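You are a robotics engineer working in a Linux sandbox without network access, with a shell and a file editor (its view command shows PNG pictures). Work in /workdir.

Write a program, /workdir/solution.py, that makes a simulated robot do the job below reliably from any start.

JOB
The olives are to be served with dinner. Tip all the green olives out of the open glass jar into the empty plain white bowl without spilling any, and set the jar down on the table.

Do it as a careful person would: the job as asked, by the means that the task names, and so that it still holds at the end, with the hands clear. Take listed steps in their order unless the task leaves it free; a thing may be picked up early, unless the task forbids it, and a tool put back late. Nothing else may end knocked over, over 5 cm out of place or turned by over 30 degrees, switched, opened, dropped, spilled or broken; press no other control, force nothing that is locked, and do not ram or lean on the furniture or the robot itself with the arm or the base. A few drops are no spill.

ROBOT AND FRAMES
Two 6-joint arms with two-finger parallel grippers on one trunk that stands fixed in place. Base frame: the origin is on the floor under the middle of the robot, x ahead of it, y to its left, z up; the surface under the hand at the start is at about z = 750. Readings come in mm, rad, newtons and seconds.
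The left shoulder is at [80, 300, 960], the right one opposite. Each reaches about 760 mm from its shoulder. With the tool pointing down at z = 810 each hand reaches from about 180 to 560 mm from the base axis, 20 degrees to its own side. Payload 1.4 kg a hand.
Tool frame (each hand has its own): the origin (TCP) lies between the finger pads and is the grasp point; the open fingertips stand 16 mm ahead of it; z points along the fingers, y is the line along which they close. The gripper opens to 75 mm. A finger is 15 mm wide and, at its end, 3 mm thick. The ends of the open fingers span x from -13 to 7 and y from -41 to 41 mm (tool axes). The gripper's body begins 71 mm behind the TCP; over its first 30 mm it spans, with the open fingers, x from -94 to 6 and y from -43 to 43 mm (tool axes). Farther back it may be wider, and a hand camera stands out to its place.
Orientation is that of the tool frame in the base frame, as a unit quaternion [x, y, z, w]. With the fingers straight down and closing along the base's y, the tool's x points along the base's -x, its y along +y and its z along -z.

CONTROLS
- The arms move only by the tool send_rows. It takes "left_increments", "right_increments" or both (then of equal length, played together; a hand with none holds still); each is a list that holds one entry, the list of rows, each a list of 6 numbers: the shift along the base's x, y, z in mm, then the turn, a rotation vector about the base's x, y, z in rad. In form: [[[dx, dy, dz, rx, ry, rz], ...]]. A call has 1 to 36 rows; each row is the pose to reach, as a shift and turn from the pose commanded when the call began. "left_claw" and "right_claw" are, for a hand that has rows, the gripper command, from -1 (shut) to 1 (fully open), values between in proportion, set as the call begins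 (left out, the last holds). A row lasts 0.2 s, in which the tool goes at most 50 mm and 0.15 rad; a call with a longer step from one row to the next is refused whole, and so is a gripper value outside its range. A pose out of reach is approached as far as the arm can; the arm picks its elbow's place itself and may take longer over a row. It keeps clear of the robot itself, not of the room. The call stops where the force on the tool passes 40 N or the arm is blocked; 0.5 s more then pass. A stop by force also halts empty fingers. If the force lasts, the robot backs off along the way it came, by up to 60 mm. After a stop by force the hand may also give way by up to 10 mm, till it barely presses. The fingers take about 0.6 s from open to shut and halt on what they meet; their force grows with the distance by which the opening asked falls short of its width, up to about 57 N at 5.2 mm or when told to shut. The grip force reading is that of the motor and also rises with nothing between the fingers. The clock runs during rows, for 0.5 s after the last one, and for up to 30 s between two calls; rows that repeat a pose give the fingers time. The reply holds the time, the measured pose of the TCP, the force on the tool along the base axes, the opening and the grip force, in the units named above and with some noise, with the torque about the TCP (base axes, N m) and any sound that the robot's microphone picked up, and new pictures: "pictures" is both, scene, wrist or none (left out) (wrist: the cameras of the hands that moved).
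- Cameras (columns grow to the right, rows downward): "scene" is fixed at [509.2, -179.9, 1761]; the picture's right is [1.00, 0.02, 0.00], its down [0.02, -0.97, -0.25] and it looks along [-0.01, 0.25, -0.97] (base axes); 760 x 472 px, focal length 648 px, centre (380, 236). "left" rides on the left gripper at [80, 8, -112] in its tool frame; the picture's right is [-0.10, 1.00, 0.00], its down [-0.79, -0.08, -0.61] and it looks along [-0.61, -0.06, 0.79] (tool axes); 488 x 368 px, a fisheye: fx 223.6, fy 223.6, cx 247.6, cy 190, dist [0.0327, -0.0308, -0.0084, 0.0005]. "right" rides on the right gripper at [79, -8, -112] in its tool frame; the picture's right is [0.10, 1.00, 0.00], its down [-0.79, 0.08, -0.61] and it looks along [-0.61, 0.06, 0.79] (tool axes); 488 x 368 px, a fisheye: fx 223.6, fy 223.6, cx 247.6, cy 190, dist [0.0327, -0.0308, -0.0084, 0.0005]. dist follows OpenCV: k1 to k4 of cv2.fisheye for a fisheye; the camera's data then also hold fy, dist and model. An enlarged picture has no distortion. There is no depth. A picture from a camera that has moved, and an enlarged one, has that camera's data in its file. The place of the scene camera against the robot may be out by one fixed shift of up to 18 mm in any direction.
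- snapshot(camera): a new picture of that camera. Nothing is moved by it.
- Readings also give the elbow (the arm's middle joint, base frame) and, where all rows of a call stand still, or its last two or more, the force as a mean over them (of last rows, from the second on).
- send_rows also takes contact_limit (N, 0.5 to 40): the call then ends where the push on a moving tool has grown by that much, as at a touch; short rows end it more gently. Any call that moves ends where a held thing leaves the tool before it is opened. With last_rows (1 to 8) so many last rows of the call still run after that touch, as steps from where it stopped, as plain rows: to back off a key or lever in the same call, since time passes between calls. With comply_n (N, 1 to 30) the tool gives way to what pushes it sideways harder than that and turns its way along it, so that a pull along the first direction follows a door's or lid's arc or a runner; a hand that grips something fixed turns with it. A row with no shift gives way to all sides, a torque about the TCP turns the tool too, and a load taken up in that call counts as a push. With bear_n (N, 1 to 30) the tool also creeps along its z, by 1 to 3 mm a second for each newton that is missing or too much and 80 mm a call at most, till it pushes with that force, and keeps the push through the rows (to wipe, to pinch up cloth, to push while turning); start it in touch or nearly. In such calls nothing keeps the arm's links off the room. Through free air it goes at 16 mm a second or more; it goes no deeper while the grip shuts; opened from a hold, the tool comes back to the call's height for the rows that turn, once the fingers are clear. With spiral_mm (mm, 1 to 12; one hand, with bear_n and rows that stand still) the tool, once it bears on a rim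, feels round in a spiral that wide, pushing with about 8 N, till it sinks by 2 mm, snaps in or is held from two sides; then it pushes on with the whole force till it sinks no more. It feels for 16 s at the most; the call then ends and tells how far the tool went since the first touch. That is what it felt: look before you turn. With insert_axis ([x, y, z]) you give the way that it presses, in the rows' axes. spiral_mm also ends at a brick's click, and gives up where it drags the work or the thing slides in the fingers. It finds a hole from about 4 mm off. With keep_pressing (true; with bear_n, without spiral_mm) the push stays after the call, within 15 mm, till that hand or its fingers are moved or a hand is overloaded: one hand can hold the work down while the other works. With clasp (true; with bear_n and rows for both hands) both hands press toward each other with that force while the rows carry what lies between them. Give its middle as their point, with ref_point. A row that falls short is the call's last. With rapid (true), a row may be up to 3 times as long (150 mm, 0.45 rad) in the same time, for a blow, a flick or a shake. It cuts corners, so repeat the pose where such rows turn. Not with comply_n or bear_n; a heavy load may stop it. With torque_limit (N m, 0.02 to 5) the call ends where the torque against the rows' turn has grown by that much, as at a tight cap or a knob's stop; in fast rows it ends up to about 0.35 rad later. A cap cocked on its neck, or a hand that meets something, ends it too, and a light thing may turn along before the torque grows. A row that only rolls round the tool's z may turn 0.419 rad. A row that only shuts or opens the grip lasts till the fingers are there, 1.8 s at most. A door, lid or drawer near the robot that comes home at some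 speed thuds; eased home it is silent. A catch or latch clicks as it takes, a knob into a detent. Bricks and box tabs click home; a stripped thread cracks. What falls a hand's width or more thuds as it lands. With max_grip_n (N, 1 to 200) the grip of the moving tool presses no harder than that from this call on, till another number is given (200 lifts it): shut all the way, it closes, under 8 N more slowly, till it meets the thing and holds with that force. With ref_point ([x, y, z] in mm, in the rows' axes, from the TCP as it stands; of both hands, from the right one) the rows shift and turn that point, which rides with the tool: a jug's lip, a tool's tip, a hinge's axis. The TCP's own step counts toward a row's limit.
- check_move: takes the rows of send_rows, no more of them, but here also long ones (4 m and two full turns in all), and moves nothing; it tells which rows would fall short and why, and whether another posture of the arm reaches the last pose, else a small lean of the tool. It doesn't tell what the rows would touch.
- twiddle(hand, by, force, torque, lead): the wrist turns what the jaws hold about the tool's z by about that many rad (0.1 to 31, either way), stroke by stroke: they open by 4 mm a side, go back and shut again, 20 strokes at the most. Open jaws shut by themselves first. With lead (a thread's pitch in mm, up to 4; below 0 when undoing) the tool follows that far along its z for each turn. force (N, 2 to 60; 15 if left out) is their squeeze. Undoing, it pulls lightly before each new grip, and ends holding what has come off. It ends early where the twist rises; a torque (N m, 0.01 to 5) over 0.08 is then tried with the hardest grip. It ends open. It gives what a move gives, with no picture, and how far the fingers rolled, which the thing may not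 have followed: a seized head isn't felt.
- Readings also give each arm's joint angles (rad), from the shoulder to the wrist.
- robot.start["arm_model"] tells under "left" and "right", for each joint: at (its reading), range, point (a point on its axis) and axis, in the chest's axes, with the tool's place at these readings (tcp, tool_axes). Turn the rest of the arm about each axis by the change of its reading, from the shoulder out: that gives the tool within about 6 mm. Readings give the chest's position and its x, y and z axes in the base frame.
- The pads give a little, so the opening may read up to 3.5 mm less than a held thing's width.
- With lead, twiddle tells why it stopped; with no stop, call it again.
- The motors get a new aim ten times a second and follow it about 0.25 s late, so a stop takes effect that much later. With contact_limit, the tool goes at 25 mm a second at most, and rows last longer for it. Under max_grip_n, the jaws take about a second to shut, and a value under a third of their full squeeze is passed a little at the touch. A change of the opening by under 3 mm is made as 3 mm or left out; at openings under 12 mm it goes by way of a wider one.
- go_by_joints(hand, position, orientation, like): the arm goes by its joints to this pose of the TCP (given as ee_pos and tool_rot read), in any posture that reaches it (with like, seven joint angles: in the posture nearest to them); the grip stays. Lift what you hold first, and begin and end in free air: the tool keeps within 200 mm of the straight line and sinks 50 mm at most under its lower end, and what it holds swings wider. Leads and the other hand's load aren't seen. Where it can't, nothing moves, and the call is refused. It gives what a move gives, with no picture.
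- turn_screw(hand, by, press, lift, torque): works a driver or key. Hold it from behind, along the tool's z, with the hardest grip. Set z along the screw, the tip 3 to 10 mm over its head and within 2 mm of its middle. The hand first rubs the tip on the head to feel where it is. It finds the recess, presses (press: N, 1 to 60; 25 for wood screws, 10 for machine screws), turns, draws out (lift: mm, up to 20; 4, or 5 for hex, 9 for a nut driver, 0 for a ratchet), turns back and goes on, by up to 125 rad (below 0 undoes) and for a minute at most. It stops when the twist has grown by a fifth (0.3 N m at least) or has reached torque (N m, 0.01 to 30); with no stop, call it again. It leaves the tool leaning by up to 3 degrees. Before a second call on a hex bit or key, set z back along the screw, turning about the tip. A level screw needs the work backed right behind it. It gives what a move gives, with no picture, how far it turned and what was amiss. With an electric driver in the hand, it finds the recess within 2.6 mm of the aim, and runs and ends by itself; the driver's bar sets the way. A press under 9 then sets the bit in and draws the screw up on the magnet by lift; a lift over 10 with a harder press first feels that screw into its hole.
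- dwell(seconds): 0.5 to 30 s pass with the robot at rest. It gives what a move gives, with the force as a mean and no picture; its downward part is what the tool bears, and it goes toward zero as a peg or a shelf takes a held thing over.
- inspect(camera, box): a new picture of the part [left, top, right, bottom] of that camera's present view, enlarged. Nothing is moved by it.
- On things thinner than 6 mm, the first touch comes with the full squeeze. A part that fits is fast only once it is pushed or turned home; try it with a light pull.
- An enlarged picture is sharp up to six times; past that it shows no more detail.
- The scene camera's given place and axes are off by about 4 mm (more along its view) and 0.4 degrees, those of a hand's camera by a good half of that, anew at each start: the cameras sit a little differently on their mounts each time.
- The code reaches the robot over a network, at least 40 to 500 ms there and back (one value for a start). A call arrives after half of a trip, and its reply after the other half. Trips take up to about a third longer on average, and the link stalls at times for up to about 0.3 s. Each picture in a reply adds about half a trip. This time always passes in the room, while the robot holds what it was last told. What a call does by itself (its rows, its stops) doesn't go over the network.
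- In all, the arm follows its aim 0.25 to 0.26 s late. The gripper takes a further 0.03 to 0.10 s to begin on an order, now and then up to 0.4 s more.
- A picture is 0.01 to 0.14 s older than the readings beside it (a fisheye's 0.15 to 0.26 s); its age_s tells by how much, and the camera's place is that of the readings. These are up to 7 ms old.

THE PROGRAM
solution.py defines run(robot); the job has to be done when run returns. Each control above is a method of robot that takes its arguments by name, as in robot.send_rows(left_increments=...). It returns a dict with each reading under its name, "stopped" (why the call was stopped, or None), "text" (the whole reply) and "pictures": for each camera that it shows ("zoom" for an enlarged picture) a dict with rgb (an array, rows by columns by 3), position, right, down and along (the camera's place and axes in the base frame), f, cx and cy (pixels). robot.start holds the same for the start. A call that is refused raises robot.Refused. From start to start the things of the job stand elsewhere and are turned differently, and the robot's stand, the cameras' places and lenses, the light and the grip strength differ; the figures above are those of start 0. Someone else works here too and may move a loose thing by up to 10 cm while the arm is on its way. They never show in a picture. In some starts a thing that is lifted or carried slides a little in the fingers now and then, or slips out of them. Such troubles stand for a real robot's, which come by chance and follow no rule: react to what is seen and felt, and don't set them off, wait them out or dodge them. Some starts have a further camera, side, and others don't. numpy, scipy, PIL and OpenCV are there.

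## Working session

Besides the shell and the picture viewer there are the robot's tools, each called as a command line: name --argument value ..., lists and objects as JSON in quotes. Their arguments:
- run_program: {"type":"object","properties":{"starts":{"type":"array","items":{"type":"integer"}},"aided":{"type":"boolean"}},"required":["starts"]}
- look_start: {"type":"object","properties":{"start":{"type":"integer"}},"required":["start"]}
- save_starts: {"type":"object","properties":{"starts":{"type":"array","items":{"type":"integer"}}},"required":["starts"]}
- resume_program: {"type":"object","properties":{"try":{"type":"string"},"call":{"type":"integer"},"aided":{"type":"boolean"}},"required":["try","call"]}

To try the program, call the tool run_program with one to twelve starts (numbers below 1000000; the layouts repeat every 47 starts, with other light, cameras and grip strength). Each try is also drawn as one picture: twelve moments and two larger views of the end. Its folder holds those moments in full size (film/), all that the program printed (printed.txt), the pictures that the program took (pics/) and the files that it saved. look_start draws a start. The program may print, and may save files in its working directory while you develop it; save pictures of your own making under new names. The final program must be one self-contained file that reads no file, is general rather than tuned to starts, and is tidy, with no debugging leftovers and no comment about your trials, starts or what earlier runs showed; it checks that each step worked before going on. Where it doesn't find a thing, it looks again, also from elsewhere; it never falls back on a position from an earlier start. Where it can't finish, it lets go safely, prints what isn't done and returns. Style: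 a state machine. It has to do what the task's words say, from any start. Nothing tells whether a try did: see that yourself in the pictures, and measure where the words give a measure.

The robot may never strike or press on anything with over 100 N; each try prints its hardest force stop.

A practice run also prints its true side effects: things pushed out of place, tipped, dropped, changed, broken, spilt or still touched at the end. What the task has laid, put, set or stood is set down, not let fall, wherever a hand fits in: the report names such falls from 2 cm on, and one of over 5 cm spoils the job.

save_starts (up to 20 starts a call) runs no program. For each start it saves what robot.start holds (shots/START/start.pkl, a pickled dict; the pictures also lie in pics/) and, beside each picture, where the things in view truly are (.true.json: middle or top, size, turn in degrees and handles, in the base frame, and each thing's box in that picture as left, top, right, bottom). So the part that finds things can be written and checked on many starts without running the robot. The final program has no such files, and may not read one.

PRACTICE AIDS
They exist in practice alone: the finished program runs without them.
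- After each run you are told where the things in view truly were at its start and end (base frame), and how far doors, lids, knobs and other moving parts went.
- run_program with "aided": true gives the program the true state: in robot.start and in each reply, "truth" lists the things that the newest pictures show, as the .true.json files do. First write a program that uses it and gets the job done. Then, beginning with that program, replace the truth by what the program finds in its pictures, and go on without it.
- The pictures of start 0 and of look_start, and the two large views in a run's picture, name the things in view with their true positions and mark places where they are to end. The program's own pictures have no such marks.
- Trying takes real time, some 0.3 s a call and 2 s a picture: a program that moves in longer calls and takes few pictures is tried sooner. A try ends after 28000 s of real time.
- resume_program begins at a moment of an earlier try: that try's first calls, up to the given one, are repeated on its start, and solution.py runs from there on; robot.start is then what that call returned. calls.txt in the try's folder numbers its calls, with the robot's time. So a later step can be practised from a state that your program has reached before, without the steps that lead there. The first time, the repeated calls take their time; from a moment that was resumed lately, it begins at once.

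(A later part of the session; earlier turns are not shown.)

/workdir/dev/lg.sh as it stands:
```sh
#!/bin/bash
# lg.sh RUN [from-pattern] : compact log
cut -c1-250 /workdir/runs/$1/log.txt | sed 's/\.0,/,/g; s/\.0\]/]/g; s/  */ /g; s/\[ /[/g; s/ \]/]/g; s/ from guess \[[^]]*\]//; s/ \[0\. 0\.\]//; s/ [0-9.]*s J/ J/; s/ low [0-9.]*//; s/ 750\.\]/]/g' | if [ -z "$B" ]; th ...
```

```bash
cd /workdir; ls runs | tail -3; for s in 1 30; do echo "#### $s"; dev/lg.sh 042_start$s '== bring_back' | head -16 | cut -c1-190; done; for s in 2 4 5 25 43; do echo "#### $s"; dev/lg.sh 042_start$s '== carry' | grep -v 'find_\|==' | head -9 | cut -c1-170; done; B=1 dev/lg.sh 042_start4 | grep -o '#[0-9]* [a-z_]*\|^== [a-z_]* \|B\[.*' | paste -s -d' ' | cut -c1-900
```

```text
042_start43
042_start5
042_start8
#### 1
== bring_back #77 right jar [503.7 -27.7] bowl [680. -120.] lid [506. 192.] 
 #78 find_bowl q 0.18 [808. -68.] J[566, -53, 934] tilt 97
 #78 find_lid q 0.90 [506. 192.] J[566, -53, 934] tilt 97
 #79 move t 173.8 n 35 [517.6 -26. 908.3] err [-0.3 2.3 6.7] wr [82.7 -72.1 -97.2] sag 0.049 W 3.2 gap 62.9 J[502, -18, 839] tilt 4
== set_down #79 right jar [503.7 -27.7] bowl [680. -120.] lid [506. 192.] 
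 #80 fit_slide q 0.25 [523.2 -27.8 906.7] [1.9 -2.7] SLIDE 1.0 J[502, -19, 839] tilt 4
 #80 fit_mouth q 0.44 [517.7 -26.8 907.6] [-43.7 29.6] off [-1.6 0.6 -6.6] lean [0.9 53.6 3.5] J[502, -19, 839] tilt 4
 #81 move t 182.2 n 36 [522.1 -33.9 871.3] err [-1.4 -1.6 -2.] wr [84.8 -7.8 -103.8] sag 0.045 W 3.6 gap 62.9 J[472, 18, 826] tilt 55
 #82 move t 184.4 n 8 [520.4 -36.2 864.7] err [-1.3 -2.9 -6.8] wr [86. -7.8 -103.8] sag 0.019 W 0.0 gap 62.9 J[470, 16, 819] tilt 55
 #83 move t 186.0 n 5 [520. -36.5 864.6] err [-0.5 0.3 0.1] wr [85.9 -7.8 -103.8] sag 0.014 W 0.0 gap 62.9 J[470, 16, 819] tilt 55
 #84 fingers 1 74.9 0.0 [520.4 -36.3 864.6] J[503, 5, 792] tilt 90
 #85 move t 190.4 n 10 [511.9 -44. 906.1] err [-2. -2.7 -3.2] wr [86.4 -7.7 -104.] sag 0.021 W 0.0 gap 74.9 J[503, 5, 792] tilt 90
 #86 move t 198.2 n 36 [336.4 -495.6 1007.7] err [1.3 -2.8 -2.3] wr [89.4 0.1 -0.1] sag 0.012 W 0.0 gap 74.9 J[503, 5, 792] tilt 90
== verify #86 right jar [503.7 -27.7] bowl [680. -120.] lid [506. 192.] 
 #87 find_heap q 1.00 [686. -126.] J[503, 5, 792] tilt 90
 #87 find_jar q 0.57 [540. -10.] J[503, 5, 792] tilt 90
#### 30
== bring_back #31 right jar [470.1 67.5] bowl [602. -178.] lid [552. 250.] 
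 #32 find_bowl q 0.06 [594. -38.] J[531, -128, 914] tilt 109
 #32 find_lid q 0.84 [552. 250.] J[531, -128, 914] tilt 109
 #33 move t 69.2 n 34 [637.6 -172.6 1008.] err [173.9 -244.1 100.3] wr [-7.5 21.1 -104.] sag 0.001 W 0.0 gap 0.0 J[544, 74, 818] tilt 58
== recover #33 right jar [470.1 67.5] bowl [602. -178.] lid [552. 250.] 
 TEXT ['heard: thud']
 #34 move t 70.8 n 5 [637.8 -172.5 1008.2] err [-0.2 0.2 -1.8] wr [-7. 21.2 -104.] sag 0.013 W 0.0 gap 0.0 J[141, 223, 85] tilt 109
 #35 fingers 1 75.0 0.0 [637.8 -172.3 1008.3] J[352, 462, 41] tilt 90-19.0
 #37 move t 80.9 n 33 [337.1 -494.6 1007.4] err [1.9 -1.9 -2.6] wr [89.4 0.1 0.1] sag 0.021 W 0.0 gap 75.0 J[352, 462, 41] tilt 90-19.0
== verify #38 right jar [470.1 67.5] bowl [602. -178.] lid [552. 250.] 
 #39 find_heap q 0.99 [604. -180.] J[352, 462, 41] tilt 90-19.0
 #39 find_jar q 0.07 [484. 182.] J[352, 462, 41] tilt 90-19.0
 #40 find_heap q 0.98 [588. -180.] J[352, 462, 41] tilt 90-19.0
 #40 find_jar q 0.08 [386. -26.] J[352, 462, 41] tilt 90-19.0
 #41 move t 86.1 n 17 [402. 154.7 1053.3] err [1.5 -1.3 3.3] wr [74.1 -0.7 0.6] sag 0.013 W 0.0 gap 75.0 J[352, 462, 41] tilt 90-19.0
 #42 find_heap q 0.96 [598. -202.] J[352, 462, 41] tilt 90-19.0
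#### 2
 #22 move t 39.5 n 28 [412.9 -81.6 949.3] err [0.1 -0.3 3.5] wr [0.3 65.2 -106.] sag 0.085 W 5.5 gap 62.9 J[446, -19, 927] tilt 77
 #22 fit_bowl q 0.48 [452.8 -75.3 817.3] J[446, -19, 927] tilt 77
 #24 move t 52.5 n 20 [435.1 -80.1 896.4] err [1.1 -2.2 5.3] wr [-11.8 64.8 -8.1] sag 0.081 W 4.6 gap 62.9 J[465, -59, 955] tilt 162
 #25 move t 60.3 n 35 [437.6 -55.2 894.3] err [-0.9 0.1 -2.3] wr [-2.6 65.3 -69.1] sag 0.080 W 5.0 gap 62.9 J[470, 5, 910] tilt 110
 #26 fit_slide q 0.26 [450.2 -59.5 891.3] [-7. -52.9] SLIDE -4.0 J[470, 5, 910] tilt 110
 #26 fit_mouth q 0.57 [448.8 -58.6 893.1] [-12.8 -53.] off [3.9 -0.2 3.2] lean [0.1 5.1 0.3] J[470, 5, 910] tilt 110
 #28 move t 69.1 n 34 [484.7 105.5 905.3] err [0.6 -0.5 3.7] wr [82.4 -75.9 -97.1] sag 0.072 W 4.4 gap 62.9 J[486, 94, 831] tilt 1
 #29 fit_slide q 0.41 [484.3 92.4 900.1] [-3.9 0.2] SLIDE 4.7 J[486, 94, 831] tilt 1
 #30 move t 72.0 n 9 [482.8 106.1 890.7] err [-1.2 0.2 5.6] wr [83.5 -75.6 -95.6] sag 0.063 W 3.4 gap 62.9 J[485, 94, 817] tilt 1
#### 4
 #72 move t 146.5 n 30 [469. -198.3 949.6] err [-0.5 1.6 3.6] wr [0.4 65.1 -105.] sag 0.110 W 5.7 gap 63.2 J[493, -136, 934] tilt 79
 #72 fit_bowl q 0.61 [519.8 -189.9 812.3] J[493, -136, 934] tilt 79
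 #74 move t 159.4 n 21 [498.3 -196.5 903.1] err [1.4 -1.9 11.6] wr [-12.2 64.7 -5.] sag 0.093 W 4.4 gap 63.2 J[518, -178, 970] tilt 165
 #76 move t 168.2 n 2 [503.3 -171.1 893.4] err [-0.2 2.1 -3.] wr [-2.6 65.4 -68.2] sag 0.086 W 4.7 gap 63.2 J[522, -108, 919] tilt 112
 #77 fit_slide q 0.37 [510.5 -169.2 893.9] [-11.6 -52.7] SLIDE 1.2 J[522, -108, 919] tilt 112
 #79 move t 176.2 n 35 [481.6 -0.3 906.4] err [1. -0.8 8.] wr [83.5 -72.7 -101.3] sag 0.067 W 3.5 gap 63.2 J[476, -1, 843] tilt 1
 #80 fit_slide q 0.24 [479. -6.6 903.8] [3.7 0.4] SLIDE 0.7 J[476, -1, 843] tilt 1
 #81 move t 179.3 n 11 [481.1 0.5 879.8] err [0.6 -0. 5.9] wr [82.7 -72.2 -102.3] sag 0.054 W 2.6 gap 63.2 J[475, 0, 817] tilt 0
 #82 move t 181.3 n 7 [481. 0.3 878.9] err [-0.7 -0.4 -1.1] wr [82.9 -72.1 -102.1] sag 0.009 W 0.0 gap 63.2 J[475, 0, 817] tilt 0
#### 5
 #50 move t 117.2 n 29 [515.8 -160.3 952.1] err [0. -0.3 6.2] wr [0.1 64.9 -106.1] sag 0.111 W 5.8 gap 63.0 J[542, -96, 927] tilt 77
 #50 fit_bowl q 0.62 [586.2 -158.9 810.] J[542, -96, 927] tilt 77
 #52 move t 130.8 n 20 [549.6 -162. 908.8] err [1.6 -0.8 17.7] wr [-13.5 65.2 -8.2] sag 0.085 W 3.8 gap 63.0 J[574, -135, 963] tilt 160
 #53 move t 138.9 n 36 [549.8 -139.2 887.9] err [-0.8 -0.6 -8.5] wr [-2.2 64.8 -69.9] sag 0.081 W 4.9 gap 63.0 J[570, -76, 901] tilt 110
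 #54 fit_slide q 0.33 [559.1 -138.9 885.9] [-3.7 -54.2] SLIDE 1.0 J[570, -76, 901] tilt 110
 #54 fit_mouth q 0.45 [557.8 -137.4 887.4] [-12.8 -53.9] off [-1. 0.7 0.8] lean [-0.6 9.1 -2.3] J[570, -76, 901] tilt 110
 #56 move t 148.7 n 35 [549.4 120.1 914.7] err [-1. -0.1 7.2] wr [82.9 -74.6 -97.4] sag 0.073 W 3.8 gap 63.0 J[550, 110, 845] tilt 1
 #57 fit_slide q 0.31 [548.5 110.7 914.3] [-0.4 -0.6] SLIDE 1.0 J[550, 110, 845] tilt 1
 #57 fit_mouth q 0.32 [548.1 111.1 915.] [-0.7 -1.5] off [1.5 1.4 1.1] lean [0.2 -1.1 0.8] J[550, 110, 845] tilt 1
#### 25
 #31 move t 51.0 n 28 [549.2 -61.2 943.2] err [-0.6 -0.5 -2.6] wr [1.1 64.9 -106.6] sag 0.099 W 5.9 gap 63.0 J[557, 9, 918] tilt 75
 #31 fit_bowl q 0.55 [601.7 -46.4 820.5] J[557, 9, 918] tilt 75
 #33 move t 63.6 n 20 [584.8 -54.2 905.3] err [2.1 -0.5 14.3] wr [-12.9 65. -9.1] sag 0.084 W 4.1 gap 63.0 J[597, -24, 962] tilt 158
 #34 move t 71.4 n 36 [581.1 -30.8 892.5] err [-0.6 -0.3 -4.2] wr [-2.9 65. -69.8] sag 0.075 W 4.7 gap 63.0 J[584, 38, 906] tilt 107
 #35 fit_slide q 0.12 [585.6 -34.5 895.4] [5.2 -55.6] SLIDE -2.2 J[584, 39, 906] tilt 107
 #35 fit_mouth q 0.43 [587.9 -25.4 894.1] [-2.4 -55.3] off [-4.1 -0.6 0.9] lean [-0.5 7.3 -1.8] J[584, 39, 906] tilt 107
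 #37 move t 79.7 n 34 [551.7 173.5 916.2] err [-0.3 0.9 -0.5] wr [83.9 -78.3 -93.1] sag 0.074 W 4.7 gap 62.7 J[557, 162, 829] tilt 2
 #38 fit_slide q 0.19 [551.1 168.5 912.] [0.9 3.2] SLIDE 5.5 J[557, 162, 829] tilt 2
 #38 fit_mouth q 0.42 [550.8 171.7 913.9] [1. -3.2] off [-2.9 1.2 -5.3] lean [-0.9 -6.6 -3.5] J[557, 162, 829] tilt 2
#### 43
 #29 move t 50.3 n 29 [535.2 -265.7 949.6] err [-0.9 2. 3.6] wr [-0.9 80.1 -104.7] sag 0.035 W 4.6 gap 63.1 J[479, -218, 933] tilt 73
 #29 fit_bowl q 0.63 [564.7 -233.7 808.2] J[479, -218, 933] tilt 73
 #31 move t 63.5 n 21 [556. -245.7 886.1] err [0.5 0.9 -2.] wr [1.1 80. -18.] sag 0.059 W 5.1 gap 63.1 J[540, -216, 955] tilt 160
 #32 move t 71.5 n 36 [536.9 -232.9 902.9] err [-0.5 0. 6.3] wr [-1.4 80.3 -71.9] sag 0.025 W 3.3 gap 63.1 J[478, -189, 925] tilt 105
 #33 fit_slide q 0.21 [536.4 -224.1 899.2] [45.6 -30.1] SLIDE 1.5 J[478, -189, 925] tilt 105
 #33 fit_mouth q 0.37 [539.8 -228.5 902.] [48.9 -26.2] off [0.3 0.6 -2.3] lean [-0.6 -7.5 -2.2] J[478, -189, 925] tilt 105
 #35 move t 80.5 n 35 [529.6 -40.6 902.] err [-1.7 -0.8 -1.6] wr [84.1 -77.4 -99.5] sag 0.069 W 3.5 gap 62.9 J[527, -48, 825] tilt 6
 #36 fit_slide q 0.26 [534.3 -46.7 891.6] [1.6 1.4] SLIDE 8.0 J[527, -48, 825] tilt 6
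 #36 fit_mouth q 0.51 [534.8 -46. 894.3] [6.5 -0.3] off [-7. 0.3 1.6] lean [-0.2 -7.5 -0.7] J[527, -48, 825] tilt 6
== prepare  #0 left #1 fit_fingers B[591, -183, 784] #2 move B[591, -183, 784] #4 fit_fingers B[591, -183, 784] #5 move B[591, -183, 784] == survey  #6 left #7 find_jar B[591, -183, 784] #7 find_bowl B[591, -183, 784] #7 find_lid B[591, -183, 784] == plan  #7 left == approach  #7 left #8 move B[591, -183, 784] #9 fit_jar B[591, -183, 784] #10 find_bowl B[591, -183, 784] #10 find_lid B[591, -183, 784] == descend  #10 left #11 move B[591, -183, 784] #12 fit_jar B[591, -183, 784] #13 move B[591, -183, 784] #14 fit_jar B[591, -183, 784] #15 move B[591, -183, 784] == grasp  #15 left #16 fit_jar B[591, -183, 784] #17 move B[591, -183, 784] #18 fit_jar B[591, -183, 784] #19 fingers B[591, -183, 784] == fetch  #19 left #20 move B[591, -183, 784] == set_down  #20 left #21 move B[591, -183, 784] #22 move B[591, -183, 784] #23 fingers B[591, -183, 784] #24 move B[512, -191, 784] #25 move B[512, -19
```

```bash
cd /workdir; python3 dev/ov.py 042_start0 fit_bowl; cp view/a.png view/b0.png; for s in 0 1 30; do ls runs/042_start$s/pics | grep png | tr '\n' ' '; echo; done
```

```text
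000_left.png 000_right.png 000_scene.png 001_zoom.png 004_zoom.png 008_scene.png 011_zoom.png 012_scene.png 014_zoom.png 017_zoom.png 019_zoom.png 032_scene.png 035_zoom.png 036_scene.png 038_zoom.png 041_zoom.png 043_zoom.png 045_zoom.png 052_zoom.png 054_zoom.png 057_zoom.png 059_zoom.png 061_zoom.png 064_zoom.png 066_scene.png 067_zoom.png 069_zoom.png 070_left.png 080_scene.png 082_zoom.png 085_scene.png 087_zoom.png 090_scene.png 092_zoom.png 095_scene.png 097_zoom.png 100_scene.png 102_zoom.png 105_scene.png 107_zoom.png 110_scene.png 112_zoom.png 
000_left.png 000_right.png 000_scene.png 000_side.png 001_zoom.png 004_zoom.png 008_scene.png 011_zoom.png 012_scene.png 014_zoom.png 017_zoom.png 020_zoom.png 023_zoom.png 033_scene.png 036_zoom.png 037_scene.png 039_zoom.png 042_zoom.png 044_zoom.png 056_scene.png 060_zoom.png 061_scene.png 063_zoom.png 066_zoom.png 069_zoom.png 077_zoom.png 080_zoom.png 082_zoom.png 084_zoom.png 086_scene.png 087_zoom.png 089_zoom.png 090_right.png 097_zoom.png 098_scene.png 100_zoom.png 109_scene.png 
000_left.png 000_right.png 000_scene.png 000_side.png 001_zoom.png 004_zoom.png 008_scene.png 012_zoom.png 013_scene.png 015_zoom.png 018_zoom.png 020_zoom.png 022_zoom.png 025_zoom.png 027_scene.png 028_zoom.png 030_zoom.png 031_right.png 038_zoom.png 039_scene.png 048_scene.png 049_side.png 051_left.png 054_left.png 058_right.png 061_right.png 
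```

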